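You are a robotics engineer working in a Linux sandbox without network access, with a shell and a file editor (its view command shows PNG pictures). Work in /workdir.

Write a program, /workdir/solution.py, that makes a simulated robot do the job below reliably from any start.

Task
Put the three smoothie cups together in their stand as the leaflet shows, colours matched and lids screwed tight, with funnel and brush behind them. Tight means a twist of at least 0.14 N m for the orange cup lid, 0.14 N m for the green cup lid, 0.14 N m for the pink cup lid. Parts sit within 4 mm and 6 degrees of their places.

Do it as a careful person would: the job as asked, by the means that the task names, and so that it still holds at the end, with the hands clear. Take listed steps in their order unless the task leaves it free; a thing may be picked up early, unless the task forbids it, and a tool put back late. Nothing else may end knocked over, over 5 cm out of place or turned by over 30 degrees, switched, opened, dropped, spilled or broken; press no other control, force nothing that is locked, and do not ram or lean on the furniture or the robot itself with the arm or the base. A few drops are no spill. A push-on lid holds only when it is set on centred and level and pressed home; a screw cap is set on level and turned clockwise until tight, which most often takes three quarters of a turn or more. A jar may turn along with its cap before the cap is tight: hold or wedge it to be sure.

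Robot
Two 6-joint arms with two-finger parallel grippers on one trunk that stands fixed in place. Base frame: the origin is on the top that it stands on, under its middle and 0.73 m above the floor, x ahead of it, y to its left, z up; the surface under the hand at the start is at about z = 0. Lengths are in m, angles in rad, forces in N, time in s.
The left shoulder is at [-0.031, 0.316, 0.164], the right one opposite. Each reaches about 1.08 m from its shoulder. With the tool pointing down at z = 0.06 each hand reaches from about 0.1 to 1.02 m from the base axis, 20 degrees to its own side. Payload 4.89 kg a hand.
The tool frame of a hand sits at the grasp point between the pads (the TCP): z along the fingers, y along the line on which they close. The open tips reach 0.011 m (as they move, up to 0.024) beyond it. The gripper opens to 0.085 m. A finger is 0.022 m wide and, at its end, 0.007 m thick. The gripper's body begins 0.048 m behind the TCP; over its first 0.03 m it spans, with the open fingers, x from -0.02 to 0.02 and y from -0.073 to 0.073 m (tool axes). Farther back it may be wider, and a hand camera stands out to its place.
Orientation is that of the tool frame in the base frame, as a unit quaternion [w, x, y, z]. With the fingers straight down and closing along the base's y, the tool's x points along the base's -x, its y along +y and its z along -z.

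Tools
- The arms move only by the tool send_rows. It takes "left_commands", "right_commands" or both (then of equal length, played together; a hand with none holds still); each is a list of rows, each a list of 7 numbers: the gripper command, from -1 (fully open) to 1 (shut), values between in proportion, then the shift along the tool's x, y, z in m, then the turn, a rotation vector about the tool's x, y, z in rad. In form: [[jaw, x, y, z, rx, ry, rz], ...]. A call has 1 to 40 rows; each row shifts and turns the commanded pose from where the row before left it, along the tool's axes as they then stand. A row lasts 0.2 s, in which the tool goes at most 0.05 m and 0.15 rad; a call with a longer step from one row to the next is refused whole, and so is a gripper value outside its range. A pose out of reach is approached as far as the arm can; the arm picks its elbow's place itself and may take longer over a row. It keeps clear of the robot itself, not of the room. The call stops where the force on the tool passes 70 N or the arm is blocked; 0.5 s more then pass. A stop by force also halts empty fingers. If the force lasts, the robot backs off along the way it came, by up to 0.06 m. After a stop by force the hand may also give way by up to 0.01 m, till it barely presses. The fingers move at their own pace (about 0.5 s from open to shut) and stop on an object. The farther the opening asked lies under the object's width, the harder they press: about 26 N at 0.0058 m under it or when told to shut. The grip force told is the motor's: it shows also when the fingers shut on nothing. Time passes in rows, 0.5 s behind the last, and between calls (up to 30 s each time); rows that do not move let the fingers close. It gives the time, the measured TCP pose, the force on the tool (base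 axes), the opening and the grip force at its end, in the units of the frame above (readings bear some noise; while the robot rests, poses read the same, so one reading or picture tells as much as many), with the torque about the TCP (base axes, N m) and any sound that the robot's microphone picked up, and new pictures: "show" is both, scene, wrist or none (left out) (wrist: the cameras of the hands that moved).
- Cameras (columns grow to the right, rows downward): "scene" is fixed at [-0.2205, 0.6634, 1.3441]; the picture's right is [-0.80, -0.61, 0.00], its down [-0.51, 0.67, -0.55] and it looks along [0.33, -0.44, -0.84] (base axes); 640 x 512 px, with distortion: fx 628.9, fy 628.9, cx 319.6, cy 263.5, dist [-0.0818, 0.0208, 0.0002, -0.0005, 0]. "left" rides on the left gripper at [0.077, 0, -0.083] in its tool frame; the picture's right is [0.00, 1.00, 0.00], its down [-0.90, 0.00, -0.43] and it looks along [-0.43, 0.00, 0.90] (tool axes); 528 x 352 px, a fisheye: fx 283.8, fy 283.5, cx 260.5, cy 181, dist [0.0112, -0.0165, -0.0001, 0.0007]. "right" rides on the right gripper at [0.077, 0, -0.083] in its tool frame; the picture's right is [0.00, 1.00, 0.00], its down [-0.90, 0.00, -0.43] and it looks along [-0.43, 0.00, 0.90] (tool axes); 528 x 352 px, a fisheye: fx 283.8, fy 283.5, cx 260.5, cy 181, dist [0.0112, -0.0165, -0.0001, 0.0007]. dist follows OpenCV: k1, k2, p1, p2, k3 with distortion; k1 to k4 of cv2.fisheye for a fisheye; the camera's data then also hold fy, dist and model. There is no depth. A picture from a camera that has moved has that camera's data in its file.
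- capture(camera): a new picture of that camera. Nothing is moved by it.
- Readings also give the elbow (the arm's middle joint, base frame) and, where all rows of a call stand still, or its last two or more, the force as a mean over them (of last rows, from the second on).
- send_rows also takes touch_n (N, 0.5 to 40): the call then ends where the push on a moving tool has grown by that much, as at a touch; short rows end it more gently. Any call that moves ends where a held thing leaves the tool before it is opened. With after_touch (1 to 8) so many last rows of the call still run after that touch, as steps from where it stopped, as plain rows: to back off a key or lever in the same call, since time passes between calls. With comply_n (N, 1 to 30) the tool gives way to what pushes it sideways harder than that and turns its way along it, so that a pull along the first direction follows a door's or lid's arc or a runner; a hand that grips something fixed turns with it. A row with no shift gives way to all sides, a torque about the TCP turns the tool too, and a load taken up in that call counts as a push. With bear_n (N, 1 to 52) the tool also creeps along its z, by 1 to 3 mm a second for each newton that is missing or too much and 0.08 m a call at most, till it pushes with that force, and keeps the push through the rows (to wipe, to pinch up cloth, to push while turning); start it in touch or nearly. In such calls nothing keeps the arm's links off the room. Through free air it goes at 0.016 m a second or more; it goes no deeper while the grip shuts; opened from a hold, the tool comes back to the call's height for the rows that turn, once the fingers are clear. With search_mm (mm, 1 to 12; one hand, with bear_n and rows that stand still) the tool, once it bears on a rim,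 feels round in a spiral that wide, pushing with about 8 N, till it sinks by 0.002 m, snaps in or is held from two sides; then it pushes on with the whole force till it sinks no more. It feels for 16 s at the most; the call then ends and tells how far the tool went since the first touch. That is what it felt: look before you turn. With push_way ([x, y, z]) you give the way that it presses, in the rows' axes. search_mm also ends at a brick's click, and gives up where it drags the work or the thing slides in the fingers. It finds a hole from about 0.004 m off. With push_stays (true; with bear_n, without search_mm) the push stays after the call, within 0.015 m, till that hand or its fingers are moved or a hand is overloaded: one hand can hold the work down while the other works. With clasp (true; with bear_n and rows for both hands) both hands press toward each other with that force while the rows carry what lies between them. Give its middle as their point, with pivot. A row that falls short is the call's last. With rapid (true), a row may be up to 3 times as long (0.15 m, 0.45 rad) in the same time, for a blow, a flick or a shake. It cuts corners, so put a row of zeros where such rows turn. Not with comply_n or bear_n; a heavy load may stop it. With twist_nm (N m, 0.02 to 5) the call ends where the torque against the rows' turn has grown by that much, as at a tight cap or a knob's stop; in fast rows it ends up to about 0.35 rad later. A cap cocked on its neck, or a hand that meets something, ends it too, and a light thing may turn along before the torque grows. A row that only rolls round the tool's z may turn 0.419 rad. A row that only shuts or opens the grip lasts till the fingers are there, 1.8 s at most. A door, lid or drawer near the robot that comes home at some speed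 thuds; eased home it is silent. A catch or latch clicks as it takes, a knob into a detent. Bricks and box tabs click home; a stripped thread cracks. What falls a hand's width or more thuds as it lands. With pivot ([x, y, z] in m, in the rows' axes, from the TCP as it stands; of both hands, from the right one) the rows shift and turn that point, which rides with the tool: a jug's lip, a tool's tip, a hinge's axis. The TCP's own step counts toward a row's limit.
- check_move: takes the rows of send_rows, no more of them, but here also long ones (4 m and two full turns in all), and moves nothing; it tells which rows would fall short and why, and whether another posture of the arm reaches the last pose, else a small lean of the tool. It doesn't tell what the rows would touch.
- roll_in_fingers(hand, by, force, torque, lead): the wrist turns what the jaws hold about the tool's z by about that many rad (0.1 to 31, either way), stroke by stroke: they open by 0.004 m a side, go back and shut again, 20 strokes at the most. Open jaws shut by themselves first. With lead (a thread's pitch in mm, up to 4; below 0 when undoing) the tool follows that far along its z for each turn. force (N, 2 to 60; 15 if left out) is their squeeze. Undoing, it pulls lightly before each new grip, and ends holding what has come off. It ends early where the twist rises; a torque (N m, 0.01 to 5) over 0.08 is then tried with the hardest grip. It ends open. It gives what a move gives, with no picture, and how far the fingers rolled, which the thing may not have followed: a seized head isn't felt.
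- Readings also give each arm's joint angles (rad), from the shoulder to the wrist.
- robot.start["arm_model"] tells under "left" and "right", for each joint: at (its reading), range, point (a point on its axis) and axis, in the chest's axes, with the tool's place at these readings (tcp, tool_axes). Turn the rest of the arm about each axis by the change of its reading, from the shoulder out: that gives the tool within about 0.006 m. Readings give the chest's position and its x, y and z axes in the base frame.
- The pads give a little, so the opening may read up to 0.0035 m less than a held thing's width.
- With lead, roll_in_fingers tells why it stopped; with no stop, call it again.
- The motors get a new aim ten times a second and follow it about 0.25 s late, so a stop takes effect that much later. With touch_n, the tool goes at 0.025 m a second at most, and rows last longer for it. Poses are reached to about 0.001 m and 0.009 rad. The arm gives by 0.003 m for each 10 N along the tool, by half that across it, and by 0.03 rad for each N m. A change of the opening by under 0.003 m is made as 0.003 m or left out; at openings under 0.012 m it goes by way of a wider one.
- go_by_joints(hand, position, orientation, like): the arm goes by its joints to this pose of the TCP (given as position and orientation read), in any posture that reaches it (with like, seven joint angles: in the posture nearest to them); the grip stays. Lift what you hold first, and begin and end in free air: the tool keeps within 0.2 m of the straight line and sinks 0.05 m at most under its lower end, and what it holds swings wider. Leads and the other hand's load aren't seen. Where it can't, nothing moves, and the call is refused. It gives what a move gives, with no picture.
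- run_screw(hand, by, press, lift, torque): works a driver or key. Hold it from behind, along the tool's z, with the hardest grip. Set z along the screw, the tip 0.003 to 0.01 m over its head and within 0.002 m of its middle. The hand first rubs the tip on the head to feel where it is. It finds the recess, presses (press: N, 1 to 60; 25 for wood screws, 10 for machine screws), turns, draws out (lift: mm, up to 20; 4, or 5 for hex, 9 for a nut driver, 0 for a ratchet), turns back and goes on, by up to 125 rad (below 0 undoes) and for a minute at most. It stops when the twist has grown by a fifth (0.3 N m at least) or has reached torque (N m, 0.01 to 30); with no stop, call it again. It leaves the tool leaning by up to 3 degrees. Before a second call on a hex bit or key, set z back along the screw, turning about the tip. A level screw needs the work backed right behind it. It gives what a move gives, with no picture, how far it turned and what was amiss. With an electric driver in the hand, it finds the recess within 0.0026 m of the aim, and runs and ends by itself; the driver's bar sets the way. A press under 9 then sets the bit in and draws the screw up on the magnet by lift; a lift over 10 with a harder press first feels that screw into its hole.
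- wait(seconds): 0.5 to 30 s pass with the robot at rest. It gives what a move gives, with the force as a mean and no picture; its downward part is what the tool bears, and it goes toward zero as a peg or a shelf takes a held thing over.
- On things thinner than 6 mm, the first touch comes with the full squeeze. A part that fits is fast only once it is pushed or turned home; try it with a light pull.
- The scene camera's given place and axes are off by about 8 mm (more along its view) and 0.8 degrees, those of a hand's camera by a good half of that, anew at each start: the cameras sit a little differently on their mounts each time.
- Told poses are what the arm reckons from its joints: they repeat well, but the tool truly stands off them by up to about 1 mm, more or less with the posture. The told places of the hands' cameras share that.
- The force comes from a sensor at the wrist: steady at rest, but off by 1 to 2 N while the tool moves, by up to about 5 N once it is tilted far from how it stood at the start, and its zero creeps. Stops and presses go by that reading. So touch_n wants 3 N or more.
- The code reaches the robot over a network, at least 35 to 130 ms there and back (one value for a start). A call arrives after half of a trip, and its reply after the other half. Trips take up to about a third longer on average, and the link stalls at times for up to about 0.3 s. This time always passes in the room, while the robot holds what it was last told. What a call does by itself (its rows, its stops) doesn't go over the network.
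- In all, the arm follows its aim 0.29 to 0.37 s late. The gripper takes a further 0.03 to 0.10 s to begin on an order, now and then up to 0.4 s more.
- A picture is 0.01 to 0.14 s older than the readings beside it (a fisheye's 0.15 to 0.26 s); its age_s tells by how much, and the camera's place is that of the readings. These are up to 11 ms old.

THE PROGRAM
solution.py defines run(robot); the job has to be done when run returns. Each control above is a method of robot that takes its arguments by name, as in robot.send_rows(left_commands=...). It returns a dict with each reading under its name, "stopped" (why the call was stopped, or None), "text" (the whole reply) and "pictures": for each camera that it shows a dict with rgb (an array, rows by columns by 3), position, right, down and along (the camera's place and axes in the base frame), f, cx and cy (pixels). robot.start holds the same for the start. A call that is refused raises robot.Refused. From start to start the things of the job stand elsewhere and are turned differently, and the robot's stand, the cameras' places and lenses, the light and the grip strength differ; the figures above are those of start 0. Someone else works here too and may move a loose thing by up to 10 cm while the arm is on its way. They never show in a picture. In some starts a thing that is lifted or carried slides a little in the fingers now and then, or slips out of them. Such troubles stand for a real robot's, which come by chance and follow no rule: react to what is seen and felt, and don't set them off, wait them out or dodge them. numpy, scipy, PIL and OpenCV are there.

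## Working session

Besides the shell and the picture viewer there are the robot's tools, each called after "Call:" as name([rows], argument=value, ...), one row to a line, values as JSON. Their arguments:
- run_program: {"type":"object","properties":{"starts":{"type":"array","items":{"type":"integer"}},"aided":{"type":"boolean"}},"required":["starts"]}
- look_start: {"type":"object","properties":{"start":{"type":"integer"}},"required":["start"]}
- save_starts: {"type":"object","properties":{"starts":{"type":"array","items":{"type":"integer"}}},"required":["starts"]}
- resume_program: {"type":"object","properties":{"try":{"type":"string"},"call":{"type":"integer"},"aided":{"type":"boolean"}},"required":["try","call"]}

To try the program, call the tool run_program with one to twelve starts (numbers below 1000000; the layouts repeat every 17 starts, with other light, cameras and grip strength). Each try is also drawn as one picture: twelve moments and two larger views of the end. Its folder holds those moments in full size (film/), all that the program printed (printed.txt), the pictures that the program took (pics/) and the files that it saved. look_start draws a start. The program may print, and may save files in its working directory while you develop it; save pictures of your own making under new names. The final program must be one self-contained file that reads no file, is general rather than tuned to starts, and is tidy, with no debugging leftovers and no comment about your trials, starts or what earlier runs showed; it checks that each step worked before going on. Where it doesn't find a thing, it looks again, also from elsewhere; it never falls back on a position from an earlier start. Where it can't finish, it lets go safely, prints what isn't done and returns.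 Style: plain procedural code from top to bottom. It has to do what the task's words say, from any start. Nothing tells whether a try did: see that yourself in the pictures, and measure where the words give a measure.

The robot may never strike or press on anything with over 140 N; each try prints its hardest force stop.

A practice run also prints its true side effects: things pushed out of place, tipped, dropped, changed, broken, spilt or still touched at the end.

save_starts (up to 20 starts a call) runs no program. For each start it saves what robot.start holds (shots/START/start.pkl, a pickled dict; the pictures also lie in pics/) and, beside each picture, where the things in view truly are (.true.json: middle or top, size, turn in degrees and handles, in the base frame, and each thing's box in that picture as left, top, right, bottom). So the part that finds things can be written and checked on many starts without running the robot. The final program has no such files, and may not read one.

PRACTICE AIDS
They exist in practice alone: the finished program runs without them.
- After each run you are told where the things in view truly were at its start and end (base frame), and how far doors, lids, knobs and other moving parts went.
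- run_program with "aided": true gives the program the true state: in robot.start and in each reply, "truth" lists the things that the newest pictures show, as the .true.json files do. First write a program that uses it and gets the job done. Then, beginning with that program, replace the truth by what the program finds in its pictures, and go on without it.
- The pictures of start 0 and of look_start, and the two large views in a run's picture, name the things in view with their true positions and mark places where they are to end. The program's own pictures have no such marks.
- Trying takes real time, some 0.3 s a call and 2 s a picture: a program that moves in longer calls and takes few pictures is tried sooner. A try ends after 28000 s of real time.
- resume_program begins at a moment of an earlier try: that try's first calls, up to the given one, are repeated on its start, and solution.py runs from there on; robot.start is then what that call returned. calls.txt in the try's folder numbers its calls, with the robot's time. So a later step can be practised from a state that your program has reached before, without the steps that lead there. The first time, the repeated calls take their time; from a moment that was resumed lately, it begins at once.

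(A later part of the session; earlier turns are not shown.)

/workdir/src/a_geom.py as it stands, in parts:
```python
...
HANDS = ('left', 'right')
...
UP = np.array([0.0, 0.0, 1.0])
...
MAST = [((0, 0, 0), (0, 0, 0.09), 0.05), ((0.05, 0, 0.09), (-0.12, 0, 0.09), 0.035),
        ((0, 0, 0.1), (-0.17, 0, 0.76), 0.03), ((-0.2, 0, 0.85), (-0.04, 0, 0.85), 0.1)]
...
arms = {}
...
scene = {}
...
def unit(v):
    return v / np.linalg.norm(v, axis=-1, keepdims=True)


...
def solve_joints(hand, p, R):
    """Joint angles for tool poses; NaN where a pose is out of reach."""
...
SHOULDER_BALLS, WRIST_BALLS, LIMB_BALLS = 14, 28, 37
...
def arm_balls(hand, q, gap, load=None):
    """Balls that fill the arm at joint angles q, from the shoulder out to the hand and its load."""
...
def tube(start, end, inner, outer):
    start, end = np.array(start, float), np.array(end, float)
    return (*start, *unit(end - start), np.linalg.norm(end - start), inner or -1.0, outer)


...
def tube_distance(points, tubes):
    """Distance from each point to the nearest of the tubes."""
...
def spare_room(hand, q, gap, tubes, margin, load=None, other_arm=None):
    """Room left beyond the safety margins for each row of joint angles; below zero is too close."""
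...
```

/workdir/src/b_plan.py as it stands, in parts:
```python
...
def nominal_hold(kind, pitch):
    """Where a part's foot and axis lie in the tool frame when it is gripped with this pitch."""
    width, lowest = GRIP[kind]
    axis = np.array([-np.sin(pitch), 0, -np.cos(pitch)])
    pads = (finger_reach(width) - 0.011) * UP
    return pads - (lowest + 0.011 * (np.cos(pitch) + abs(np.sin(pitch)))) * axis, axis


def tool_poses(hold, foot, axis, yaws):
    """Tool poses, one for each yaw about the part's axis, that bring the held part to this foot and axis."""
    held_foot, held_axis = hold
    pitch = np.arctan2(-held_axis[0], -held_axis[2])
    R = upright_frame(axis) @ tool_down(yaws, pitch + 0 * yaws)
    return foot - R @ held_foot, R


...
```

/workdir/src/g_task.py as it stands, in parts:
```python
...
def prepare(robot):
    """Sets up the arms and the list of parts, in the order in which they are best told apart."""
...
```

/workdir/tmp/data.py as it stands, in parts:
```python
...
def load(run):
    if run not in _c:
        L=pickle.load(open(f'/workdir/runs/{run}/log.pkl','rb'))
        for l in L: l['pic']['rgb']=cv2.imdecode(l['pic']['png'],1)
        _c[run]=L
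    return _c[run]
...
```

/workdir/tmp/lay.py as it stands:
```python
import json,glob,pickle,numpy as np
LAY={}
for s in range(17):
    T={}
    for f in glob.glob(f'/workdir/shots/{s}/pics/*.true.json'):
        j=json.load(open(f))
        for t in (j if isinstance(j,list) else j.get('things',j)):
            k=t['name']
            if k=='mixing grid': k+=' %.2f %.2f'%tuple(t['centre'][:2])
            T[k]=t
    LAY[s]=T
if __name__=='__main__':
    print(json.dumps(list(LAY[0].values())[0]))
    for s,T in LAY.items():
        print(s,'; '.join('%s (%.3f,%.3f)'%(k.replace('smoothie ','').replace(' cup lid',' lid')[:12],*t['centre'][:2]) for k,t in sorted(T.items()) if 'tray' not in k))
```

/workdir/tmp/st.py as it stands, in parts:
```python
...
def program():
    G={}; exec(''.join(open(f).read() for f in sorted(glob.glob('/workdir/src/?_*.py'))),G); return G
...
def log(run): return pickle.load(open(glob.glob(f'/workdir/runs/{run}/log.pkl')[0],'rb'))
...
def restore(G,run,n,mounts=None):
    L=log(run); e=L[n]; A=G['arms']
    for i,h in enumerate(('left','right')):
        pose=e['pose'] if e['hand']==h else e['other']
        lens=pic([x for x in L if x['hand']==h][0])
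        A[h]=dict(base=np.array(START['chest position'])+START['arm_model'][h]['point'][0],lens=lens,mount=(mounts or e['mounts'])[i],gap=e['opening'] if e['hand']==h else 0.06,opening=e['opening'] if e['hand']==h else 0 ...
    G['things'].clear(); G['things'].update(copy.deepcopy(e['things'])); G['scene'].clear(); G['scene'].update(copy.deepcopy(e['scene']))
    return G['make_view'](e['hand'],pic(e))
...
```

```bash
cd /workdir && cat tmp/st.py tmp/trace.py tmp/fake.py; cat solution.py | tail -40; ls runs | tail -20
```

```text
"""restore program state from a log.pkl entry"""
import glob,pickle,copy,cv2,numpy as np,functools
def program():
    G={}; exec(''.join(open(f).read() for f in sorted(glob.glob('/workdir/src/?_*.py'))),G); return G
@functools.lru_cache(4)
def log(run): return pickle.load(open(glob.glob(f'/workdir/runs/{run}/log.pkl')[0],'rb'))
START=pickle.load(open('/workdir/shots/0/start.pkl','rb'))
def pic(e):
    d=dict(e['pic']); d['rgb']=cv2.imdecode(d.pop('png'),cv2.IMREAD_UNCHANGED); return d
def restore(G,run,n,mounts=None):
    L=log(run); e=L[n]; A=G['arms']
    for i,h in enumerate(('left','right')):
        pose=e['pose'] if e['hand']==h else e['other']
        lens=pic([x for x in L if x['hand']==h][0])
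        A[h]=dict(base=np.array(START['chest position'])+START['arm_model'][h]['point'][0],lens=lens,mount=(mounts or e['mounts'])[i],gap=e['opening'] if e['hand']==h else 0.06,opening=e['opening'] if e['hand']==h else 0.06,load=e['load'] if e['hand']==h else None,pose=pose,aim=pose,least_pan=-np.pi)
    G['things'].clear(); G['things'].update(copy.deepcopy(e['things'])); G['scene'].clear(); G['scene'].update(copy.deepcopy(e['scene']))
    return G['make_view'](e['hand'],pic(e))
def truth(run,n,name): return [t for t in log(run)[n]['truth'] if name in t['name']]


# ================= development tracing
import pickle, time, copy, traceback, sys
LOG, LINES, STACK, EVENTS, TRUTH = [], [], [], [], {}
def _f(x):
    if isinstance(x, dict): return 'view%s' % x.get('n', '') if 'balls' in x else 'dict'
    if isinstance(x, (list, tuple)): return '(' + ','.join(_f(i) for i in list(x)[:7]) + ')'
    if isinstance(x, np.ndarray): return '[' + ' '.join('%.4f' % v for v in x) + ']' if x.ndim == 1 and len(x) < 8 else 'M'
    if isinstance(x, (float, np.floating)): return '%.3f' % x
    return str(x) if isinstance(x, (str, int, bool, np.bool_, type(None))) else ''
def _say(text): LINES.append('  ' * len(STACK) + text)
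def _wrap(name, enter=False):
    f = globals()[name]
    def g(*a, **k):
        args = ' '.join(_f(x) for x in a).strip(); t0 = time.process_time()
        if enter: _say('%s %s' % (name, args))
        STACK.append(name + ''.join(' ' + x for x in a if isinstance(x, str) and x not in HANDS))
        try: r = f(*a, **k)
        finally: STACK.pop()
        _say('%s %s -> %s  %.1fs' % (name, '' if enter else args, _f(r), time.process_time() - t0))
        if name == 'find_again' and not any(s.startswith('free_grids') for s in STACK): EVENTS.append('again:%s:%s' % (a[1], r))
        if name == 'withdraw' and STACK: EVENTS.append('withdraw@' + STACK[-1])
        if name == 'free_grids' and time.process_time() - t0 > 8: EVENTS.append('staged?')
        if name in ('take', 'lower', 'put_in_seat', 'move_part', 'screw_lid', 'check_seated', 'sight_lid', 'view_seat', 'travel') and (r is None or not r):
            EVENTS.append('%s@%s' % (name, STACK[-1] if STACK else ''))
        if name == 'carried_hold' and np.linalg.norm(r[0] - a[2][0]) > 0.002: EVENTS.append('slid:%s:%s' % (a[1], ((r[0] - a[2][0]) * 1000).round().astype(int).tolist()))
        return r
    globals()[name] = g
for _n in ('survey', 'look_for', 'look_at', 'find_again', 'take', 'view_seat', 'lower', 'put_in_seat', 'set_down', 'move_part', 'check_seated', 'free_grids', 'screw_lid', 'travel', 'withdraw'): _wrap(_n, True)
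for _n in ('calibrate', 'find_part', 'fit_holder', 'fit_held', 'carried_hold', 'refit_stand', 'refit_seated', 'sight_lid', 'plan_transfer', 'ring_colours', 'twist'): _wrap(_n)
_fit_pose = fit_pose
def fit_pose(views, kind, origin, *a, **k):
    r = _fit_pose(views, kind, origin, *a, **k)
    if STACK and STACK[-1].split()[0] in ('refit_stand', 'refit_seated', 'sight_lid', 'fit_holder'): _say('fit %s share %.2f moved %s' % (kind, r[2], ((r[0] - origin) * 1000).round(1)))
    return r
_make_view = make_view
def make_view(hand, picture):
    v = _make_view(hand, picture); v['n'] = len(LOG)
    d = {k: x for k, x in picture.items() if k != 'rgb'}; d['png'] = cv2.imencode('.png', picture['rgb'])[1]
    LOG.append(dict(hand=hand, tag='/'.join(STACK), pic=d, pose=arms[hand]['pose'], aim=arms[hand]['aim'], opening=arms[hand]['opening'], truth=TRUTH.get('now'),
        other=arms[OTHER[hand]]['pose'], things=copy.deepcopy(things), load=arms[hand]['load'], scene=copy.deepcopy(scene), mounts=[arms[h]['mount'] for h in HANDS]))
    _say('VIEW %d' % v['n']); return v
class _Robot:
    def __init__(S, r): S.r, S.start, S.n, S.clock = r, r.start, 0, 0
    def capture(S, **k):
        S.n += 1; r = S.r.capture(**k); TRUTH['now'] = r.get('truth'); return r
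    def send_rows(S, **k):
        S.n += 1; r = S.r.send_rows(**k); h = 'left' if 'left_commands' in k else 'right'; S.clock = r['clock']
        p, R = arms[h]['aim']
        for row in k[h + '_commands']: p, R = p + R @ row[1:4], R @ Rotation.from_rotvec(row[4:]).as_matrix()
        e = (np.array(r[h + '_position']) - p) * 1000; o = [x for x in k if 'commands' not in x]
        extra = [l for l in r['text'].split('\n') if 'sound' in l or 'heard' in l or 'search' in l]
        _say('#%d t%.0f %s x%d %s at %s err %s F %s gap %.4f %s %s' % (S.n, r['clock'], h[0], len(k[h + '_commands']), ','.join(o), r[h + '_position'], e.round(1).tolist(), r[h + '_force'], r[h + '_finger_gap'], (r['stopped'] or '')[:90], ' '.join(extra)[:260]))
        top = STACK[-1].split()[0] if STACK else ''
        if 'search_mm' in k: EVENTS.append('rim:' + [s for s in STACK if s.startswith('move_part')][-1][10:])
        elif r['stopped'] and not o: EVENTS.append('STOP#%d:%s' % (S.n, r['stopped'][:30]))
        elif not o and np.linalg.norm(e) > 4 and top != 'screw_lid': EVENTS.append('miss#%d:%.0f' % (S.n, np.linalg.norm(e)))
        return r
_run = run
def run(robot):
    R = _Robot(robot)
    try: _run(R)
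    except Exception: _say(traceback.format_exc()); EVENTS.append('CRASH ' + traceback.format_exc()[-400:])
    print('t %.0f calls %d views %d' % (R.clock, R.n, len(LOG)), ' | '.join(dict.fromkeys(EVENTS))[:700])
    if not globals().get('FAKE'):
        pickle.dump(LOG, open('log.pkl', 'wb')); open('trace.txt', 'w').write('\n'.join(LINES))
import sys,time,pickle,io,contextlib; sys.path.insert(0,'/workdir/tmp')
import glob
src=''.join(open(f).read() for f in sorted(glob.glob('/workdir/src/?_*.py')))
from lay import LAY
import copy
STUB='''
FAKE=True
def foot_of(t): return np.array([*t['centre'][:2],t['foot_top_z'][0]])
def kind_of(t): return ([c for c in ('tray','stand','leaflet','hopper','grid','lid','funnel','brush','straw','cup') if c in t['name']])[0]
def make_view(hand,picture): return view_from(hand,*arms[hand]['pose'])
def calibrate(views):
    t=[t for t in WORLD if kind_of(t)=='stand'][0]; scene['stand']=np.array([*t['centre'][:2],np.radians(t['yaw']+90)]); return 0.8
def find_leaflet(views):
    t=[t for t in WORLD if kind_of(t)=='leaflet']
    scene['leaflet']=(t[0]['centre'][0]-0.105,t[0]['centre'][1],0.225) if t else LEAF
def find_part(views,name,centre,radius):
    th=things[name]
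    for t in WORLD:
        f=foot_of(t)
        if kind_of(t)==th['kind'] and (th['colour']=='white' or th['colour'] in t['name']) and np.linalg.norm((f-centre)[:2] if len(centre)>2 else f[:2]-centre)<radius and vacant(f[None],name)[0]:
            top=f+height_of(th['kind'])*UP
            if any(unit(camera_of(v)[0]-f)[2]>0.8 for v in best_views(views,top,20)): return 0.5,f
            if radius<0.02 and best_views(views,top,20): return 0.5,f
            if best_views(views,top,20): return 0.15,f
    return 0,None
def fit_holder(views,name): return things[name]['foot']
def gripped_hold(view,name): return view['R'].T@(things[name]['foot']-view['p']),view['R'].T@UP
def carried_hold(views,kind,hold): return hold
def refit_stand(views): return True
def refit_seated(views,name): return True
def ring_colours(views): return list(COLOURS)
'''
def one(s,edit=None):
    G={}; exec(src,G); exec(STUB,G); np=G['np']; Rotation=G['Rotation']
    exec("def sight_lid(view,name):\n    things[name]['foot']=things[name]['foot']*[1,1,0]+[0,0,0.118]; return True",G)
    exec(open('/workdir/tmp/trace.py').read(),G); G['LEAF']={1:(.441,.096,.225),6:(.492,.181,.225),7:(.503,.213,.225),8:(.502,.104,.225),9:(.44,.156,.225),10:(.488,.182,.225),11:(.501,.205,.225),12:(.494,.134,.225)}.get(s,(.49,.1,.225))
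    class Robot:
        def __init__(S):
            S.start=pickle.load(open(f'/workdir/shots/{s}/start.pkl','rb')); S.T=G['WORLD']=copy.deepcopy(list(LAY[s].values())); S.P={}; S.gap={}; S.held={}; S.rows=0; S.calls=0
            if edit: edit(S.T)
            for h in ('left','right'):
                w,x,y,z=S.start[h+'_orientation']; S.P[h]=(np.array(S.start[h+'_position']),Rotation.from_quat([x,y,z,w]).as_matrix()); S.gap[h]=0.085; S.held[h]=None
        def reply(S,stop=None,pic=None):
            r={'stopped':stop,'text':'','clock':S.rows*0.2+S.calls*0.6,'pictures':{}}; S.calls+=1
            if pic: r['pictures'][pic]={'rgb':np.zeros((2,2,3),np.uint8)}
            for h in S.P:
                x,y,z,w=Rotation.from_matrix(S.P[h][1]).as_quat(); r.update({h+'_position':S.P[h][0].round(4).tolist(),h+'_orientation':[w,x,y,z],h+'_finger_gap':S.gap[h],h+'_force':[0,0,max(0,(S.held[h][3]-S.P[h][0][2])/0.0003) if S.held[h] and S.held[h][2] else 0]})
            return r
        def capture(S,camera): return S.reply(pic=camera)
        def send_rows(S,show=None,touch_n=None,twist_nm=None,**k):
            h='left' if 'left_commands' in k else 'right'; rows=k[h+'_commands']; assert 0<len(rows)<=40
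            for r in rows[:1 if twist_nm else 40]:
                assert np.linalg.norm(r[1:4])<=0.05 and np.linalg.norm(r[4:])<=0.15,r
                p,R=S.P[h]; S.P[h]=(p+R@r[1:4],R@Rotation.from_rotvec(r[4:]).as_matrix()); S.rows+=1
            if touch_n: S.P[h]=(S.P[h][0]+[0,0,0.006],S.P[h][1])
            p,R=S.P[h]; g=0.085*(1-rows[-1][0])/2
            if g==0 and S.held[h] is None:
                t=min([t for t in S.T if G['kind_of'](t) in G['GRIP']],key=lambda t:np.linalg.norm(np.array([*t['centre'][:2],t['foot_top_z'][1]-(0.07 if 'brush' in t['name'] else 0)])-p))
                kind=G['kind_of'](t)
                S.held[h]=(t,R.T@(np.array(t['centre'])-p),t['foot_top_z'][0]>0.1 and kind=='lid',p[2]); S.gap[h]=G['GRIP'][kind][0]
            if S.held[h] and not S.held[h][2]:
                t,c,_,_=S.held[h]; c=p+R@c; dz=c[2]-t['centre'][2]; t['centre']=list(c); t['foot_top_z']=[z+dz for z in t['foot_top_z']]
            if g>0: S.held[h]=None; S.gap[h]=g
            return S.reply('touch' if touch_n or twist_nm else None)
    robot=Robot(); out=io.StringIO(); t0=time.time()
    with contextlib.redirect_stdout(out): G['run'](robot)
    print(s,'%.0fs'%(time.time()-t0),'survey views',sum(l['tag'].startswith('survey') for l in G['LOG']),out.getvalue().replace('\n',' ').replace('All parts are in place and the lids are tight.','OK'),flush=True)
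    return G['LINES']
if __name__=='__main__':
    for s in map(int,sys.argv[1:]):
        open(f'/workdir/tmp/fake{s}.txt','w').write('\n'.join(one(s)))
        things[name]['loose'] = False
    for colour in colours:
        things[f'{colour} straw']['onto'] = f'{colour} lid'
        if not move_part(robot, f'{colour} straw'):
            return


def run(robot):
    prepare(robot)
    colours = survey(robot)
    if colours:
        assemble(robot, colours)
        views = look_at(robot, on_stand((0, 0), 0.12), 0.3)
        for name, thing in things.items():
            if thing['seated'] and thing['kind'] not in ('cup', 'grid'):
                thing['seated'] = check_seated(robot, name, views)
        withdraw(robot)
    undone = [f'{name} not in place' for name, thing in things.items() if not thing['seated']]
    undone += [f'{name} not tight' for name, thing in things.items() if thing['loose']]
    print('Not done: ' + ', '.join(undone) if undone else 'All parts are in place and the lids are tight.')

import pickle
def run(robot):
    prepare(robot); scene.update(floor=0, leaflet=(0.488, 0.18, 0.225))
    for h in HANDS: arms[h]['least_pan'] = -np.pi
    out = []
    foot = np.array([0.092, 0.315, 0])
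    travel(robot, 'left', solve_joints('left', np.array([0.2, 0.2, 0.2]), tool_down(0.0)))
    for pitch in (0.45, -0.45, 0.6, -0.6, 0.75, -0.75, 0.9, -0.9):
        for yaw in YAWS:
            p, R = tool_poses(nominal_hold('grid', pitch), foot, UP, yaw)
            if R[1, 2] < 0.25: continue
            q = solve_joints('left', p, R)
            if not (np.all(q > JOINT_LOW) and np.all(q < JOINT_HIGH)): continue
            for gap in (OPEN, 0.044):
                chunk = [arms['left']['aim'], (p + [0.06, -0.08, 0.1], R), (p + 0.048 * UP, R), (p, R)]
                rows = [[1 - 2 * gap / OPEN, *(R0.T @ (p1 - p0)), *Rotation.from_matrix(R0.T @ R1).as_rotvec()] for (p0, R0), (p1, R1) in zip(chunk, chunk[1:])]
                r = robot.check_move(left_commands=np.array(rows).tolist())
                out.append((pitch, yaw, gap, {k: v for k, v in r.items() if k != 'pictures'}))
    pickle.dump(out, open('chk.pkl', 'wb')); print(len(out), out[0][3].keys())
019_start23
019_start24
019_start25
019_start26
019_start27
019_start28
019_start29
020_start19
020_start27
020_start30
020_start31
020_start32
020_start33
020_start34
020_start44
020_start48
020_start53
020_start60
020_start62
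021_start44
```

```bash
cd /workdir && python -c "
import pickle
L=pickle.load(open('runs/021_start44/chk.pkl','rb'))
print(len(L))
for p,y,g,r in L:
    print(round(p,2),round(y,2),g, r.get('left hand would fall short'), '|', r['text'][:0])
print(L[0][3]['text'])
" | cut -c1-260 | head -150
```

```text
72
0.6 1.31 0.085 row 2, 3 (row 2: the arm would meet the robot's body; short by 0.007 m and 0.0 rad; no clear posture reaches the last pose from here) | 
0.6 1.31 0.044 row 2, 3 (row 2: the arm would meet the robot's body; short by 0.007 m and 0.0 rad; no clear posture reaches the last pose from here) | 
0.6 1.57 0.085 row 2, 3 (row 2: the arm would meet the robot's body; short by 0.013 m and 0.0 rad; no clear posture reaches the last pose from here; it does with the tool turned by [0.0, 0.209, 0.14] rad about the base axes) | 
0.6 1.57 0.044 row 2, 3 (row 2: the arm would meet the robot's body; short by 0.013 m and 0.0 rad; no clear posture reaches the last pose from here; it does with the tool turned by [0.0, 0.209, 0.14] rad about the base axes) | 
0.6 1.83 0.085 row 2 (row 2: the arm would meet the robot's body; short by 0.014 m and 0.0 rad; another posture of the arm reaches the last pose) | 
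0.6 1.83 0.044 row 2 (row 2: the arm would meet the robot's body; short by 0.014 m and 0.0 rad; another posture of the arm reaches the last pose) | 
0.6 2.09 0.085 row 2, 3 (row 2: the arm would meet the robot's body; short by 0.014 m and 0.0 rad; no clear posture reaches the last pose from here; it does with the tool turned by [0.105, -0.192, -0.14] rad about the base axes) | 
0.6 2.09 0.044 row 2, 3 (row 2: the arm would meet the robot's body; short by 0.014 m and 0.0 rad; no clear posture reaches the last pose from here; it does with the tool turned by [0.105, -0.192, -0.14] rad about the base axes) | 
0.6 2.36 0.085 row 2, 3 (row 2: the arm would meet the robot's body; short by 0.016 m and 0.0 rad; no clear posture reaches the last pose from here) | 
0.6 2.36 0.044 row 2, 3 (row 2: the arm would meet the robot's body; short by 0.016 m and 0.0 rad; no clear posture reaches the last pose from here) | 
-0.6 4.45 0.085 row 2, 3 (row 2: the arm would meet the robot's body; short by 0.007 m and 0.0 rad; no clear posture reaches the last pose from here) | 
-0.6 4.45 0.044 row 2, 3 (row 2: the arm would meet the robot's body; short by 0.007 m and 0.0 rad; no clear posture reaches the last pose from here) | 
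-0.6 4.71 0.085 row 2, 3 (row 2: the arm would meet the robot's body; short by 0.013 m and 0.0 rad; no clear posture reaches the last pose from here; it does with the tool turned by [0.0, 0.209, 0.14] rad about the base axes) | 
-0.6 4.71 0.044 row 2, 3 (row 2: the arm would meet the robot's body; short by 0.013 m and 0.0 rad; no clear posture reaches the last pose from here; it does with the tool turned by [0.0, 0.209, 0.14] rad about the base axes) | 
-0.6 4.97 0.085 row 2 (row 2: the arm would meet the robot's body; short by 0.014 m and 0.0 rad; another posture of the arm reaches the last pose) | 
-0.6 4.97 0.044 row 2 (row 2: the arm would meet the robot's body; short by 0.014 m and 0.0 rad; another posture of the arm reaches the last pose) | 
-0.6 5.24 0.085 row 2, 3 (row 2: the arm would meet the robot's body; short by 0.014 m and 0.0 rad; no clear posture reaches the last pose from here; it does with the tool turned by [0.244, -0.035, -0.105] rad about the base axes) | 
-0.6 5.24 0.044 row 2, 3 (row 2: the arm would meet the robot's body; short by 0.014 m and 0.0 rad; no clear posture reaches the last pose from here; it does with the tool turned by [0.244, -0.035, -0.105] rad about the base axes) | 
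-0.6 5.5 0.085 row 2, 3 (row 2: the arm would meet the robot's body; short by 0.016 m and 0.0 rad; no clear posture reaches the last pose from here) | 
-0.6 5.5 0.044 row 2, 3 (row 2: the arm would meet the robot's body; short by 0.016 m and 0.0 rad; no clear posture reaches the last pose from here) | 
-0.6 5.76 0.085 row 2, 3 (row 2: the arm would meet the robot's body; short by 0.026 m and 0.0 rad; no clear posture reaches the last pose from here) | 
-0.6 5.76 0.044 row 2, 3 (row 2: the arm would meet the robot's body; short by 0.026 m and 0.0 rad; no clear posture reaches the last pose from here) | 
0.75 1.05 0.085 row 2, 3 (row 2: the arm would meet the robot's body; short by 0.013 m and 0.0 rad; no clear posture reaches the last pose from here) | 
0.75 1.05 0.044 row 2, 3 (row 2: the arm would meet the robot's body; short by 0.013 m and 0.0 rad; no clear posture reaches the last pose from here) | 
0.75 1.31 0.085 row 2, 3 (row 2: the arm would meet the robot's body; short by 0.004 m and 0.0 rad; no clear posture reaches the last pose from here; it does with the tool turned by [0.105, 0.367, 0.349] rad about the base axes) | 
0.75 1.31 0.044 row 2, 3 (row 2: the arm would meet the robot's body; short by 0.004 m and 0.0 rad; no clear posture reaches the last pose from here; it does with the tool turned by [0.105, 0.367, 0.349] rad about the base axes) | 
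0.75 1.57 0.085 row 3 (row 3: the arm would meet the robot's body; short by 0.041 m and 0.0 rad; no clear posture reaches the last pose from here; it does with the tool turned by [-0.192, 0.14, 0.122] rad about the base axes) | 
0.75 1.57 0.044 row 3 (row 3: the arm would meet the robot's body; short by 0.041 m and 0.0 rad; no clear posture reaches the last pose from here; it does with the tool turned by [-0.192, 0.14, 0.122] rad about the base axes) | 
0.75 1.83 0.085 None | 
0.75 1.83 0.044 None | 
0.75 2.09 0.085 row 3 (row 3: the arm would meet the robot's body; short by 0.038 m and 0.0 rad; no clear posture reaches the last pose from here; it does with the tool turned by [0.087, -0.175, -0.175] rad about the base axes) | 
0.75 2.09 0.044 row 3 (row 3: the arm would meet the robot's body; short by 0.038 m and 0.0 rad; no clear posture reaches the last pose from here; it does with the tool turned by [0.087, -0.175, -0.175] rad about the base axes) | 
-0.75 4.19 0.085 row 2, 3 (row 2: the arm would meet the robot's body; short by 0.013 m and 0.0 rad; no clear posture reaches the last pose from here) | 
-0.75 4.19 0.044 row 2, 3 (row 2: the arm would meet the robot's body; short by 0.013 m and 0.0 rad; no clear posture reaches the last pose from here) | 
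-0.75 4.45 0.085 row 2, 3 (row 2: the arm would meet the robot's body; short by 0.004 m and 0.0 rad; no clear posture reaches the last pose from here; it does with the tool turned by [0.105, 0.367, 0.349] rad about the base axes) | 
-0.75 4.45 0.044 row 2, 3 (row 2: the arm would meet the robot's body; short by 0.004 m and 0.0 rad; no clear posture reaches the last pose from here; it does with the tool turned by [0.105, 0.367, 0.349] rad about the base axes) | 
-0.75 4.71 0.085 row 3 (row 3: the arm would meet the robot's body; short by 0.041 m and 0.0 rad; no clear posture reaches the last pose from here; it does with the tool turned by [0.0, 0.192, 0.175] rad about the base axes) | 
-0.75 4.71 0.044 row 3 (row 3: the arm would meet the robot's body; short by 0.041 m and 0.0 rad; no clear posture reaches the last pose from here; it does with the tool turned by [0.0, 0.192, 0.175] rad about the base axes) | 
-0.75 4.97 0.085 None | 
-0.75 4.97 0.044 None | 
-0.75 5.24 0.085 row 3 (row 3: the arm would meet the robot's body; short by 0.038 m and 0.0 rad; no clear posture reaches the last pose from here; it does with the tool turned by [0.227, -0.017, -0.122] rad about the base axes) | 
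-0.75 5.24 0.044 row 3 (row 3: the arm would meet the robot's body; short by 0.038 m and 0.0 rad; no clear posture reaches the last pose from here; it does with the tool turned by [0.227, -0.017, -0.122] rad about the base axes) | 
-0.75 5.5 0.085 row 3 (row 3: the arm would meet the robot's body; short by 0.047 m and 0.0 rad; no clear posture reaches the last pose from here; it does with the tool turned by [0.454, 0.07, -0.244] rad about the base axes) | 
-0.75 5.5 0.044 row 3 (row 3: the arm would meet the robot's body; short by 0.047 m and 0.0 rad; no clear posture reaches the last pose from here; it does with the tool turned by [0.454, 0.07, -0.244] rad about the base axes) | 
-0.75 5.76 0.085 row 2, 3 (row 2: the arm would meet the robot's body; short by 0.016 m and 0.0 rad; no clear posture reaches the last pose from here) | 
-0.75 5.76 0.044 row 2, 3 (row 2: the arm would meet the robot's body; short by 0.016 m and 0.0 rad; no clear posture reaches the last pose from here) | 
0.9 0.79 0.085 row 2, 3 (row 2: the arm would meet the robot's body; short by 0.02 m and 0.0 rad; no clear posture reaches the last pose from here) | 
0.9 0.79 0.044 row 2, 3 (row 2: the arm would meet the robot's body; short by 0.02 m and 0.0 rad; no clear posture reaches the last pose from here) | 
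0.9 1.05 0.085 row 2, 3 (row 2: the arm would meet the robot's body; short by 0.014 m and 0.0 rad; no clear posture reaches the last pose from here) | 
0.9 1.05 0.044 row 2, 3 (row 2: the arm would meet the robot's body; short by 0.014 m and 0.0 rad; no clear posture reaches the last pose from here) | 
0.9 1.31 0.085 row 2, 3 (row 2: the arm would meet the robot's body; short by 0.004 m and 0.0 rad; no clear posture reaches the last pose from here; it does with the tool turned by [0.087, 0.314, 0.419] rad about the base axes) | 
0.9 1.31 0.044 row 2, 3 (row 2: the arm would meet the robot's body; short by 0.004 m and 0.0 rad; no clear posture reaches the last pose from here; it does with the tool turned by [0.087, 0.314, 0.419] rad about the base axes) | 
0.9 1.57 0.085 row 3 (row 3: the arm would meet the robot's body; short by 0.038 m and 0.0 rad; another posture of the arm reaches the last pose) | 
0.9 1.57 0.044 row 3 (row 3: the arm would meet the robot's body; short by 0.038 m and 0.0 rad; another posture of the arm reaches the last pose) | 
0.9 1.83 0.085 None | 
0.9 1.83 0.044 None | 
-0.9 3.93 0.085 row 2, 3 (row 2: the arm would meet the robot's body; short by 0.02 m and 0.0 rad; no clear posture reaches the last pose from here) | 
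-0.9 3.93 0.044 row 2, 3 (row 2: the arm would meet the robot's body; short by 0.02 m and 0.0 rad; no clear posture reaches the last pose from here) | 
-0.9 4.19 0.085 row 2, 3 (row 2: the arm would meet the robot's body; short by 0.014 m and 0.0 rad; no clear posture reaches the last pose from here) | 
-0.9 4.19 0.044 row 2, 3 (row 2: the arm would meet the robot's body; short by 0.014 m and 0.0 rad; no clear posture reaches the last pose from here) | 
-0.9 4.45 0.085 row 2, 3 (row 2: the arm would meet the robot's body; short by 0.004 m and 0.0 rad; no clear posture reaches the last pose from here; it does with the tool turned by [0.087, 0.314, 0.419] rad about the base axes) | 
-0.9 4.45 0.044 row 2, 3 (row 2: the arm would meet the robot's body; short by 0.004 m and 0.0 rad; no clear posture reaches the last pose from here; it does with the tool turned by [0.087, 0.314, 0.419] rad about the base axes) | 
-0.9 4.71 0.085 row 3 (row 3: the arm would meet the robot's body; short by 0.038 m and 0.0 rad; no clear posture reaches the last pose from here; it does with the tool turned by [0.0, 0.157, 0.209] rad about the base axes) | 
-0.9 4.71 0.044 row 3 (row 3: the arm would meet the robot's body; short by 0.038 m and 0.0 rad; no clear posture reaches the last pose from here; it does with the tool turned by [0.0, 0.157, 0.209] rad about the base axes) | 
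-0.9 4.97 0.085 None | 
-0.9 4.97 0.044 None | 
-0.9 5.24 0.085 row 3 (row 3: the arm would meet the robot's body; short by 0.03 m and 0.0 rad; another posture of the arm reaches the last pose) | 
-0.9 5.24 0.044 row 3 (row 3: the arm would meet the robot's body; short by 0.03 m and 0.0 rad; another posture of the arm reaches the last pose) | 
-0.9 5.5 0.085 row 3 (row 3: the arm would meet the robot's body; short by 0.049 m and 0.0 rad; no clear posture reaches the last pose from here; it does with the tool turned by [0.419, 0.105, -0.297] rad about the base axes) | 
-0.9 5.5 0.044 row 3 (row 3: the arm would meet the robot's body; short by 0.049 m and 0.0 rad; no clear posture reaches the last pose from here; it does with the tool turned by [0.419, 0.105, -0.297] rad about the base axes) | 
-0.9 5.76 0.085 row 2, 3 (row 2: the arm would meet the robot's body; short by 0.012 m and 0.0 rad; no clear posture reaches the last pose from here) | 
-0.9 5.76 0.044 row 2, 3 (row 2: the arm would meet the robot's body; short by 0.012 m and 0.0 rad; no clear posture reaches the last pose from here) | 
left hand would fall short: row 2, 3 (row 2: the arm would meet the robot's body; short by 0.007 m and 0.0 rad; no clear posture reaches the last pose from here)
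```

```bash
cd /workdir && cat > tmp/t_chk.py <<'E'
import sys,re,pickle; sys.path.insert(0,'/workdir/tmp')
import st, numpy as np
G=st.program(); globals().update(G)
class Rb: start=pickle.load(open('/workdir/shots/10/start.pkl','rb'))
prepare(Rb); scene.update(floor=0,leaflet=(0.488,0.18,0.225))
for h in HANDS: arms[h]['least_pan']=-np.pi
L=pickle.load(open('runs/021_start44/chk.pkl','rb'))
foot=np.array([0.092,0.315,0])
def parts(p,R,gap):
    q=solve_joints('left',p,R); c,r=arm_balls('left',q,gap)
    b=arms['left']['base']
    col=tube(b*[1,1,0],b+0.06*UP,0,0.066); fl=tube(b*[1,1,0],b*[1,1,0.5],0,0.08)
    D=np.linalg.norm(c[:,None]-c[None],axis=2)-r[:,None]-r[None]
    s=D[WRIST_BALLS:,:SHOULDER_BALLS]; i=np.unravel_index(s.argmin(),s.shape)
    s2=D[WRIST_BALLS:,:4]; i2=np.unravel_index(s2.argmin(),s2.shape)
    dc=tube_distance(c[WRIST_BALLS:],[col])-r[WRIST_BALLS:]; df=tube_distance(c[WRIST_BALLS:],[fl])-r[WRIST_BALLS:]
    m=tube_distance(c,[tube(a,b,0,r) for a,b,r in MAST])-r
    return 'q %s sh %.3f(%d,%d) col %.3f(%d) fl %.3f(%d) mast %.3f(%d) room %.3f'%(q.round(2),s.min(),i[0]+WRIST_BALLS,i[1],dc.min(),dc.argmin()+WRIST_BALLS,df.min(),df.argmin()+WRIST_BALLS,m.min(),m.argmin(),spare_room('left',q[None],gap,[],0.001)[0])
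for pitch,yaw,gap,r in L:
    if gap<0.08 or pitch<0: continue
    t=r.get('left hand would fall short')
    p,R=tool_poses(nominal_hold('grid',pitch),foot,UP,yaw)
    via=p+[0.06,-0.08,0.1]; hov=p+0.048*UP
    if t:
        row=int(re.search(r'\(row (\d)',t)[1]); short=float(re.search(r'short by ([\d.]+)',t)[1])
        a,b=(via,hov) if row==2 else (hov,p)
        lim=b+unit(a-b)*short
        print(pitch,round(yaw,2),'row',row,short,'LIM',parts(lim,R,gap)); print('                   END',parts(p,R,gap))
    else: print(pitch,round(yaw,2),'OK          END',parts(p,R,gap))
E
python tmp/t_chk.py
```

```text
0.6 1.31 row 2 0.007 LIM q [ 1.01 -0.55  2.63  1.65  2.    2.41] sh 0.021(68,1) col 0.025(59) fl 0.013(59) mast 0.117(35) room -0.014
                   END q [ 1.01 -0.41  2.74  1.9   2.    2.42] sh 0.040(69,1) col 0.020(59) fl 0.006(59) mast 0.113(35) room -0.014
0.6 1.57 row 2 0.013 LIM q [ 0.88 -0.5   2.59  1.61  1.94  2.55] sh 0.030(68,1) col 0.041(59) fl 0.029(59) mast 0.133(37) room -0.005
                   END q [ 0.88 -0.38  2.72  1.85  1.94  2.54] sh 0.042(39,0) col 0.032(59) fl 0.018(59) mast 0.131(35) room -0.002
0.6 1.83 row 2 0.014 LIM q [ 0.75 -0.48  2.57  1.57  1.88  2.66] sh 0.031(68,2) col 0.054(59) fl 0.041(59) mast 0.150(37) room -0.004
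                   END q [ 0.74 -0.38  2.7   1.8   1.88  2.65] sh 0.038(39,0) col 0.044(59) fl 0.030(59) mast 0.152(37) room 0.003
0.6 2.09 row 2 0.014 LIM q [ 0.6  -0.49  2.57  1.53  1.82  2.77] sh 0.031(68,2) col 0.048(44) fl 0.036(44) mast 0.178(37) room -0.004
                   END q [ 0.59 -0.39  2.7   1.76  1.83  2.75] sh 0.030(39,1) col 0.036(44) fl 0.022(44) mast 0.179(37) room -0.005
0.6 2.36 row 2 0.016 LIM q [ 0.45 -0.5   2.57  1.49  1.76  2.86] sh 0.027(68,3) col 0.038(44) fl 0.026(44) mast 0.179(3) room -1.000
                   END q [ 0.42 -0.42  2.71  1.72  1.77  2.84] sh 0.018(39,1) col 0.024(44) fl 0.010(44) mast 0.177(3) room -0.017
0.75 1.05 row 2 0.013 LIM q [ 1.23 -0.41  2.61  1.66  2.12  2.43] sh 0.031(68,0) col 0.019(59) fl 0.011(59) mast 0.078(35) room -0.009
                   END q [ 1.24 -0.25  2.72  1.92  2.11  2.45] sh 0.051(69,1) col 0.010(59) fl -0.004(59) mast 0.081(35) room -0.024
0.75 1.31 row 2 0.004 LIM q [ 1.1  -0.37  2.59  1.61  2.04  2.56] sh 0.033(68,1) col 0.024(59) fl 0.012(59) mast 0.084(35) room -0.008
                   END q [ 1.11 -0.21  2.68  1.86  2.04  2.57] sh 0.056(69,1) col 0.022(59) fl 0.008(59) mast 0.079(35) room -0.012
0.75 1.57 row 3 0.041 LIM q [ 0.96 -0.33  2.58  1.61  1.97  2.67] sh 0.038(68,1) col 0.034(59) fl 0.020(59) mast 0.109(35) room -0.000
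                   END q [ 0.96 -0.19  2.65  1.81  1.97  2.67] sh 0.061(39,0) col 0.034(59) fl 0.020(59) mast 0.102(35) room -0.000
0.75 1.83 OK          END q [ 0.8  -0.18  2.63  1.77  1.91  2.76] sh 0.057(39,0) col 0.046(59) fl 0.032(59) mast 0.137(36) room 0.012
0.75 2.09 row 3 0.038 LIM q [ 0.64 -0.31  2.57  1.55  1.84  2.84] sh 0.038(68,2) col 0.037(44) fl 0.023(44) mast 0.176(37) room 0.003
                   END q [ 0.64 -0.19  2.63  1.73  1.84  2.84] sh 0.050(39,1) col 0.037(44) fl 0.023(44) mast 0.168(36) room 0.003
0.9 0.79 row 2 0.02 LIM q [ 1.43 -0.3   2.61  1.66  2.25  2.45] sh 0.035(68,0) col 0.017(59) fl 0.009(60) mast 0.074(35) room -0.011
                   END q [ 1.47 -0.11  2.71  1.93  2.22  2.49] sh 0.055(69,0) col 0.002(59) fl -0.012(59) mast 0.092(35) room -0.032
0.9 1.05 row 2 0.014 LIM q [ 1.31 -0.23  2.56  1.6   2.16  2.58] sh 0.042(68,0) col 0.021(59) fl 0.012(59) mast 0.048(35) room -0.008
                   END q [ 1.32 -0.07  2.65  1.85  2.15  2.6 ] sh 0.065(68,0) col 0.012(59) fl -0.002(59) mast 0.054(35) room -0.022
0.9 1.31 row 2 0.004 LIM q [ 1.17 -0.2   2.53  1.56  2.07  2.69] sh 0.044(68,1) col 0.026(59) fl 0.013(59) mast 0.054(35) room -0.007
                   END q [ 1.17 -0.04  2.61  1.79  2.07  2.69] sh 0.070(68,1) col 0.023(59) fl 0.009(59) mast 0.048(35) room -0.011
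0.9 1.57 row 3 0.038 LIM q [ 1.01 -0.15  2.53  1.57  2.    2.77] sh 0.051(68,1) col 0.035(59) fl 0.021(59) mast 0.084(35) room 0.001
                   END q [ 1.01 -0.02  2.58  1.74  2.    2.77] sh 0.074(68,1) col 0.035(59) fl 0.021(59) mast 0.077(35) room 0.001
0.9 1.83 OK          END q [ 0.85 -0.01  2.56  1.7   1.93  2.84] sh 0.074(68,2) col 0.047(59) fl 0.033(59) mast 0.110(35) room 0.013
```

```bash
cd /workdir && ls runs/020_start53; python - <<'E'
import sys; sys.path.insert(0,'/workdir/tmp')
import st, numpy as np
G=st.program()
L=st.log('020_start53')
for n in range(len(L)):
    e=L[n]
    v=st.restore(G,'020_start53',n)
    q=G['solve_joints']('right',*G['arms']['right']['pose'])
    tr=[t for t in (e['truth'] or []) if 'straw' in t['name'] and 'pink' in t['name']]
    b=G['arms']['right']['base']; 
    inward=np.cross(G['UP'],G['heading'](q[0])); ahead=G['heading'](q[0])
    s=''
    if tr:
        c=np.array(tr[0]['centre']); s='%s axial %.3f lateral %.3f %s'%(c.round(4),(c-b)@inward,(c-b)@ahead,{k:v for k,v in tr[0].items() if k in('tilt','tilt_deg')})
    print(n,e['hand'],e['tag'][:50],'pan %.2f lift %.2f'%(q[0],q[1]),s)
E
```

```text
calls.txt
film
film.png
log.pkl
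pics
printed.txt
solution.py
trace.txt
0 left survey pan -0.24 lift -0.90 [ 0.223 -0.303  0.091] axial 0.152 lateral 0.131 {'tilt': 0}
1 left survey pan -0.24 lift -0.90 [ 0.223 -0.303  0.091] axial 0.152 lateral 0.131 {'tilt': 0}
2 left survey pan -0.24 lift -0.90 [ 0.223 -0.303  0.091] axial 0.152 lateral 0.131 {'tilt': 0}
3 right survey pan 0.10 lift 0.04 [ 0.223 -0.303  0.091] axial 0.101 lateral 0.174 {'tilt': 0}
4 right survey pan -0.04 lift -0.47 [ 0.223 -0.303  0.091] axial 0.124 lateral 0.158 {'tilt': 0}
5 right survey pan 0.35 lift -0.20 [ 0.223 -0.303  0.091] axial 0.053 lateral 0.194 {'tilt': 0}
6 right survey/look_at pan 0.91 lift -0.09 [ 0.223 -0.303  0.091] axial -0.058 lateral 0.192 {'tilt': 0}
7 right survey/look_at pan 0.85 lift -0.05 [ 0.223 -0.303  0.091] axial -0.045 lateral 0.196 {'tilt': 0}
8 right survey/look_at pan 0.79 lift -0.13 [ 0.223 -0.303  0.091] axial -0.034 lateral 0.198 {'tilt': 0}
9 left survey/look_at pan -0.15 lift -0.10 [ 0.223 -0.303  0.091] axial 0.141 lateral 0.143 {'tilt': 0}
10 left survey/look_at pan -0.15 lift -0.10 [ 0.223 -0.303  0.091] axial 0.141 lateral 0.143 {'tilt': 0}
11 left survey/look_at pan -0.15 lift -0.10 [ 0.223 -0.303  0.091] axial 0.141 lateral 0.143 {'tilt': 0}
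12 right survey/look_for/look_at pan -0.23 lift -0.89 [ 0.223 -0.303  0.091] axial 0.151 lateral 0.132 {'tilt': 0}
13 left move_part funnel/take funnel pan -0.23 lift -0.89 [ 0.223 -0.303  0.091] axial 0.152 lateral 0.132 {'tilt': 0}
14 left move_part funnel/take funnel pan -0.23 lift -0.89 [ 0.223 -0.303  0.091] axial 0.152 lateral 0.132 {'tilt': 0}
15 left move_part funnel/put_in_seat funnel/view_seat funn pan -0.23 lift -0.89 [ 0.223 -0.303  0.091] axial 0.152 lateral 0.131 {'tilt': 0}
16 left move_part funnel/put_in_seat funnel pan -0.23 lift -0.89 [ 0.223 -0.303  0.091] axial 0.152 lateral 0.132 {'tilt': 0}
17 left move_part funnel pan -0.23 lift -0.89 [ 0.223 -0.303  0.091] axial 0.152 lateral 0.132 {'tilt': 0}
18 right move_part brush/take brush pan -0.54 lift -0.49 [ 0.223 -0.303  0.091] axial 0.184 lateral 0.080 {'tilt': 0}
19 right move_part brush/take brush/find_again brush/look_f pan -0.54 lift -0.51 [ 0.223 -0.303  0.091] axial 0.184 lateral 0.080 {'tilt': 0}
20 right move_part brush/take brush pan -0.48 lift -0.35 [ 0.223 -0.303  0.091] axial 0.179 lateral 0.091 {'tilt': 0}
21 right move_part brush/take brush pan -0.48 lift -0.17 [ 0.223 -0.303  0.091] axial 0.179 lateral 0.091 {'tilt': 0}
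22 right move_part brush/put_in_seat brush/view_seat brush pan 0.72 lift 0.51 [ 0.223 -0.304  0.091] axial -0.021 lateral 0.199 {'tilt': 0}
23 right move_part brush/put_in_seat brush pan 0.72 lift 0.39 [ 0.223 -0.304  0.091] axial -0.020 lateral 0.199 {'tilt': 0}
24 right move_part brush pan 0.72 lift 0.34 [ 0.223 -0.304  0.091] axial -0.021 lateral 0.199 {'tilt': 0}
25 left move_part pink cup/take pink cup pan -0.15 lift -0.10 [ 0.223 -0.304  0.091] axial 0.139 lateral 0.144 {'tilt': 0}
26 left move_part pink cup/take pink cup pan -0.15 lift -0.10 [ 0.223 -0.304  0.091] axial 0.139 lateral 0.144 {'tilt': 0}
27 left move_part pink cup/take pink cup pan -0.15 lift -0.10 [ 0.223 -0.304  0.091] axial 0.139 lateral 0.144 {'tilt': 0}
28 left move_part pink cup/put_in_seat pink cup/view_seat  pan -0.15 lift -0.10 [ 0.223 -0.304  0.091] axial 0.139 lateral 0.144 {'tilt': 0}
29 left move_part pink cup/put_in_seat pink cup pan -0.15 lift -0.10 [ 0.223 -0.304  0.091] axial 0.139 lateral 0.144 {'tilt': 0}
30 left move_part pink cup pan -0.15 lift -0.10 [ 0.223 -0.304  0.091] axial 0.139 lateral 0.144 {'tilt': 0}
31 left move_part green cup/take green cup pan -0.15 lift -0.10 [ 0.223 -0.304  0.091] axial 0.139 lateral 0.144 {'tilt': 0}
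32 left move_part green cup/take green cup pan -0.15 lift -0.10 [ 0.223 -0.304  0.091] axial 0.139 lateral 0.144 {'tilt': 0}
33 left move_part green cup/put_in_seat green cup/view_sea pan -0.15 lift -0.10 [ 0.223 -0.304  0.091] axial 0.139 lateral 0.144 {'tilt': 0}
34 left move_part green cup/put_in_seat green cup pan -0.15 lift -0.10 [ 0.223 -0.304  0.091] axial 0.139 lateral 0.144 {'tilt': 0}
35 left move_part green cup pan -0.15 lift -0.10 [ 0.223 -0.304  0.091] axial 0.139 lateral 0.144 {'tilt': 0}
36 left move_part orange cup/take orange cup pan -0.15 lift -0.10 [ 0.223 -0.304  0.091] axial 0.139 lateral 0.144 {'tilt': 0}
37 left move_part orange cup/take orange cup pan -0.15 lift -0.10 [ 0.223 -0.304  0.091] axial 0.139 lateral 0.144 {'tilt': 0}
38 left move_part orange cup pan -0.15 lift -0.10 [ 0.223 -0.304  0.091] axial 0.139 lateral 0.144 {'tilt': 0}
39 left move_part orange cup/find_again orange cup/look_fo pan -0.15 lift -0.10 [ 0.223 -0.304  0.091] axial 0.139 lateral 0.144 {'tilt': 0}
40 left move_part orange cup/find_again orange cup/look_fo pan -0.15 lift -0.10 [ 0.223 -0.304  0.091] axial 0.139 lateral 0.144 {'tilt': 0}
41 left move_part orange cup/find_again orange cup/look_fo pan -0.15 lift -0.10 [ 0.223 -0.304  0.091] axial 0.139 lateral 0.144 {'tilt': 0}
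42 left move_part orange cup/find_again orange cup/look_fo pan -0.15 lift -0.10 [ 0.223 -0.304  0.091] axial 0.139 lateral 0.144 {'tilt': 0}
43 left move_part orange cup/find_again orange cup/look_fo pan -0.15 lift -0.10 [ 0.223 -0.304  0.091] axial 0.139 lateral 0.144 {'tilt': 0}
44 left move_part orange cup/find_again orange cup/look_fo pan -0.15 lift -0.10 [ 0.223 -0.304  0.091] axial 0.139 lateral 0.144 {'tilt': 0}
45 right move_part orange cup/find_again orange cup/look_fo pan 0.66 lift -0.23 [ 0.223 -0.304  0.091] axial -0.009 lateral 0.200 {'tilt': 0}
46 right move_part orange cup/find_again orange cup/look_fo pan 0.97 lift -0.38 [ 0.223 -0.304  0.091] axial -0.069 lateral 0.188 {'tilt': 0}
47 right move_part orange cup/find_again orange cup/look_fo pan 0.47 lift 0.00 [ 0.223 -0.304  0.091] axial 0.029 lateral 0.198 {'tilt': 0}
48 left move_part orange cup/find_again orange cup/look_fo pan 0.47 lift 0.00 [ 0.223 -0.304  0.091] axial 0.029 lateral 0.198 {'tilt': 0}
49 left move_part orange cup/find_again orange cup/look_fo pan 0.47 lift 0.00 [ 0.223 -0.304  0.091] axial 0.029 lateral 0.198 {'tilt': 0}
50 left move_part orange cup/find_again orange cup/look_fo pan 0.47 lift 0.00 [ 0.223 -0.304  0.091] axial 0.029 lateral 0.198 {'tilt': 0}
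51 right move_part orange cup/find_again orange cup/look_fo pan 0.14 lift -0.60 [ 0.223 -0.304  0.091] axial 0.092 lateral 0.178 {'tilt': 0}
52 right move_part orange cup/find_again orange cup/look_fo pan 0.35 lift -0.94 [ 0.223 -0.304  0.091] axial 0.053 lateral 0.193 {'tilt': 0}
53 right move_part orange cup/find_again orange cup/look_fo pan 0.09 lift -0.23 [ 0.223 -0.304  0.091] axial 0.101 lateral 0.173 {'tilt': 0}
54 left move_part orange cup/find_again orange cup/look_fo pan 0.09 lift -0.23 [ 0.223 -0.304  0.091] axial 0.101 lateral 0.173 {'tilt': 0}
55 left move_part orange cup/find_again orange cup/look_fo pan 0.09 lift -0.23 [ 0.223 -0.304  0.091] axial 0.101 lateral 0.173 {'tilt': 0}
56 left move_part orange cup/find_again orange cup/look_fo pan 0.09 lift -0.23 [ 0.223 -0.304  0.091] axial 0.101 lateral 0.173 {'tilt': 0}
57 right move_part orange cup/find_again orange cup/look_fo pan -0.51 lift -0.40 [ 0.223 -0.304  0.091] axial 0.181 lateral 0.085 {'tilt': 0}
58 right move_part orange cup/find_again orange cup/look_fo pan -0.46 lift -0.47 [ 0.223 -0.304  0.091] axial 0.177 lateral 0.094 {'tilt': 0}
59 right move_part orange cup/find_again orange cup/look_fo pan -0.37 lift -0.33 [ 0.223 -0.304  0.091] axial 0.167 lateral 0.111 {'tilt': 0}
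60 left move_part orange cup/find_again orange cup/look_fo pan -0.37 lift -0.33 [ 0.223 -0.304  0.091] axial 0.167 lateral 0.111 {'tilt': 0}
61 left move_part orange cup/find_again orange cup/look_fo pan -0.37 lift -0.33 [ 0.223 -0.304  0.091] axial 0.167 lateral 0.111 {'tilt': 0}
62 left move_part orange cup/find_again orange cup/look_fo pan -0.37 lift -0.33 [ 0.223 -0.304  0.091] axial 0.167 lateral 0.111 {'tilt': 0}
63 left move_part orange cup/find_again orange cup/look_fo pan -0.37 lift -0.33 [ 0.223 -0.304  0.091] axial 0.167 lateral 0.111 {'tilt': 0}
64 left move_part orange cup/find_again orange cup/look_fo pan -0.37 lift -0.33 [ 0.223 -0.304  0.091] axial 0.167 lateral 0.111 {'tilt': 0}
65 right move_part orange cup/find_again orange cup/look_fo pan -0.43 lift -0.16 [ 0.223 -0.304  0.091] axial 0.173 lateral 0.101 {'tilt': 0}
66 right move_part orange cup/find_again orange cup/look_fo pan -0.57 lift -0.78 [ 0.223 -0.304  0.091] axial 0.186 lateral 0.075 {'tilt': 0}
67 right move_part orange cup/find_again orange cup/look_fo pan -0.44 lift -0.11 [ 0.223 -0.304  0.091] axial 0.175 lateral 0.097 {'tilt': 0}
68 right move_part orange cup/find_again orange cup/look_fo pan -0.60 lift -0.44 [ 0.224 -0.304  0.091] axial 0.188 lateral 0.070 {'tilt': 1}
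69 left look_at pan -0.60 lift -0.44 [ 0.224 -0.304  0.091] axial 0.188 lateral 0.070 {'tilt': 1}
```

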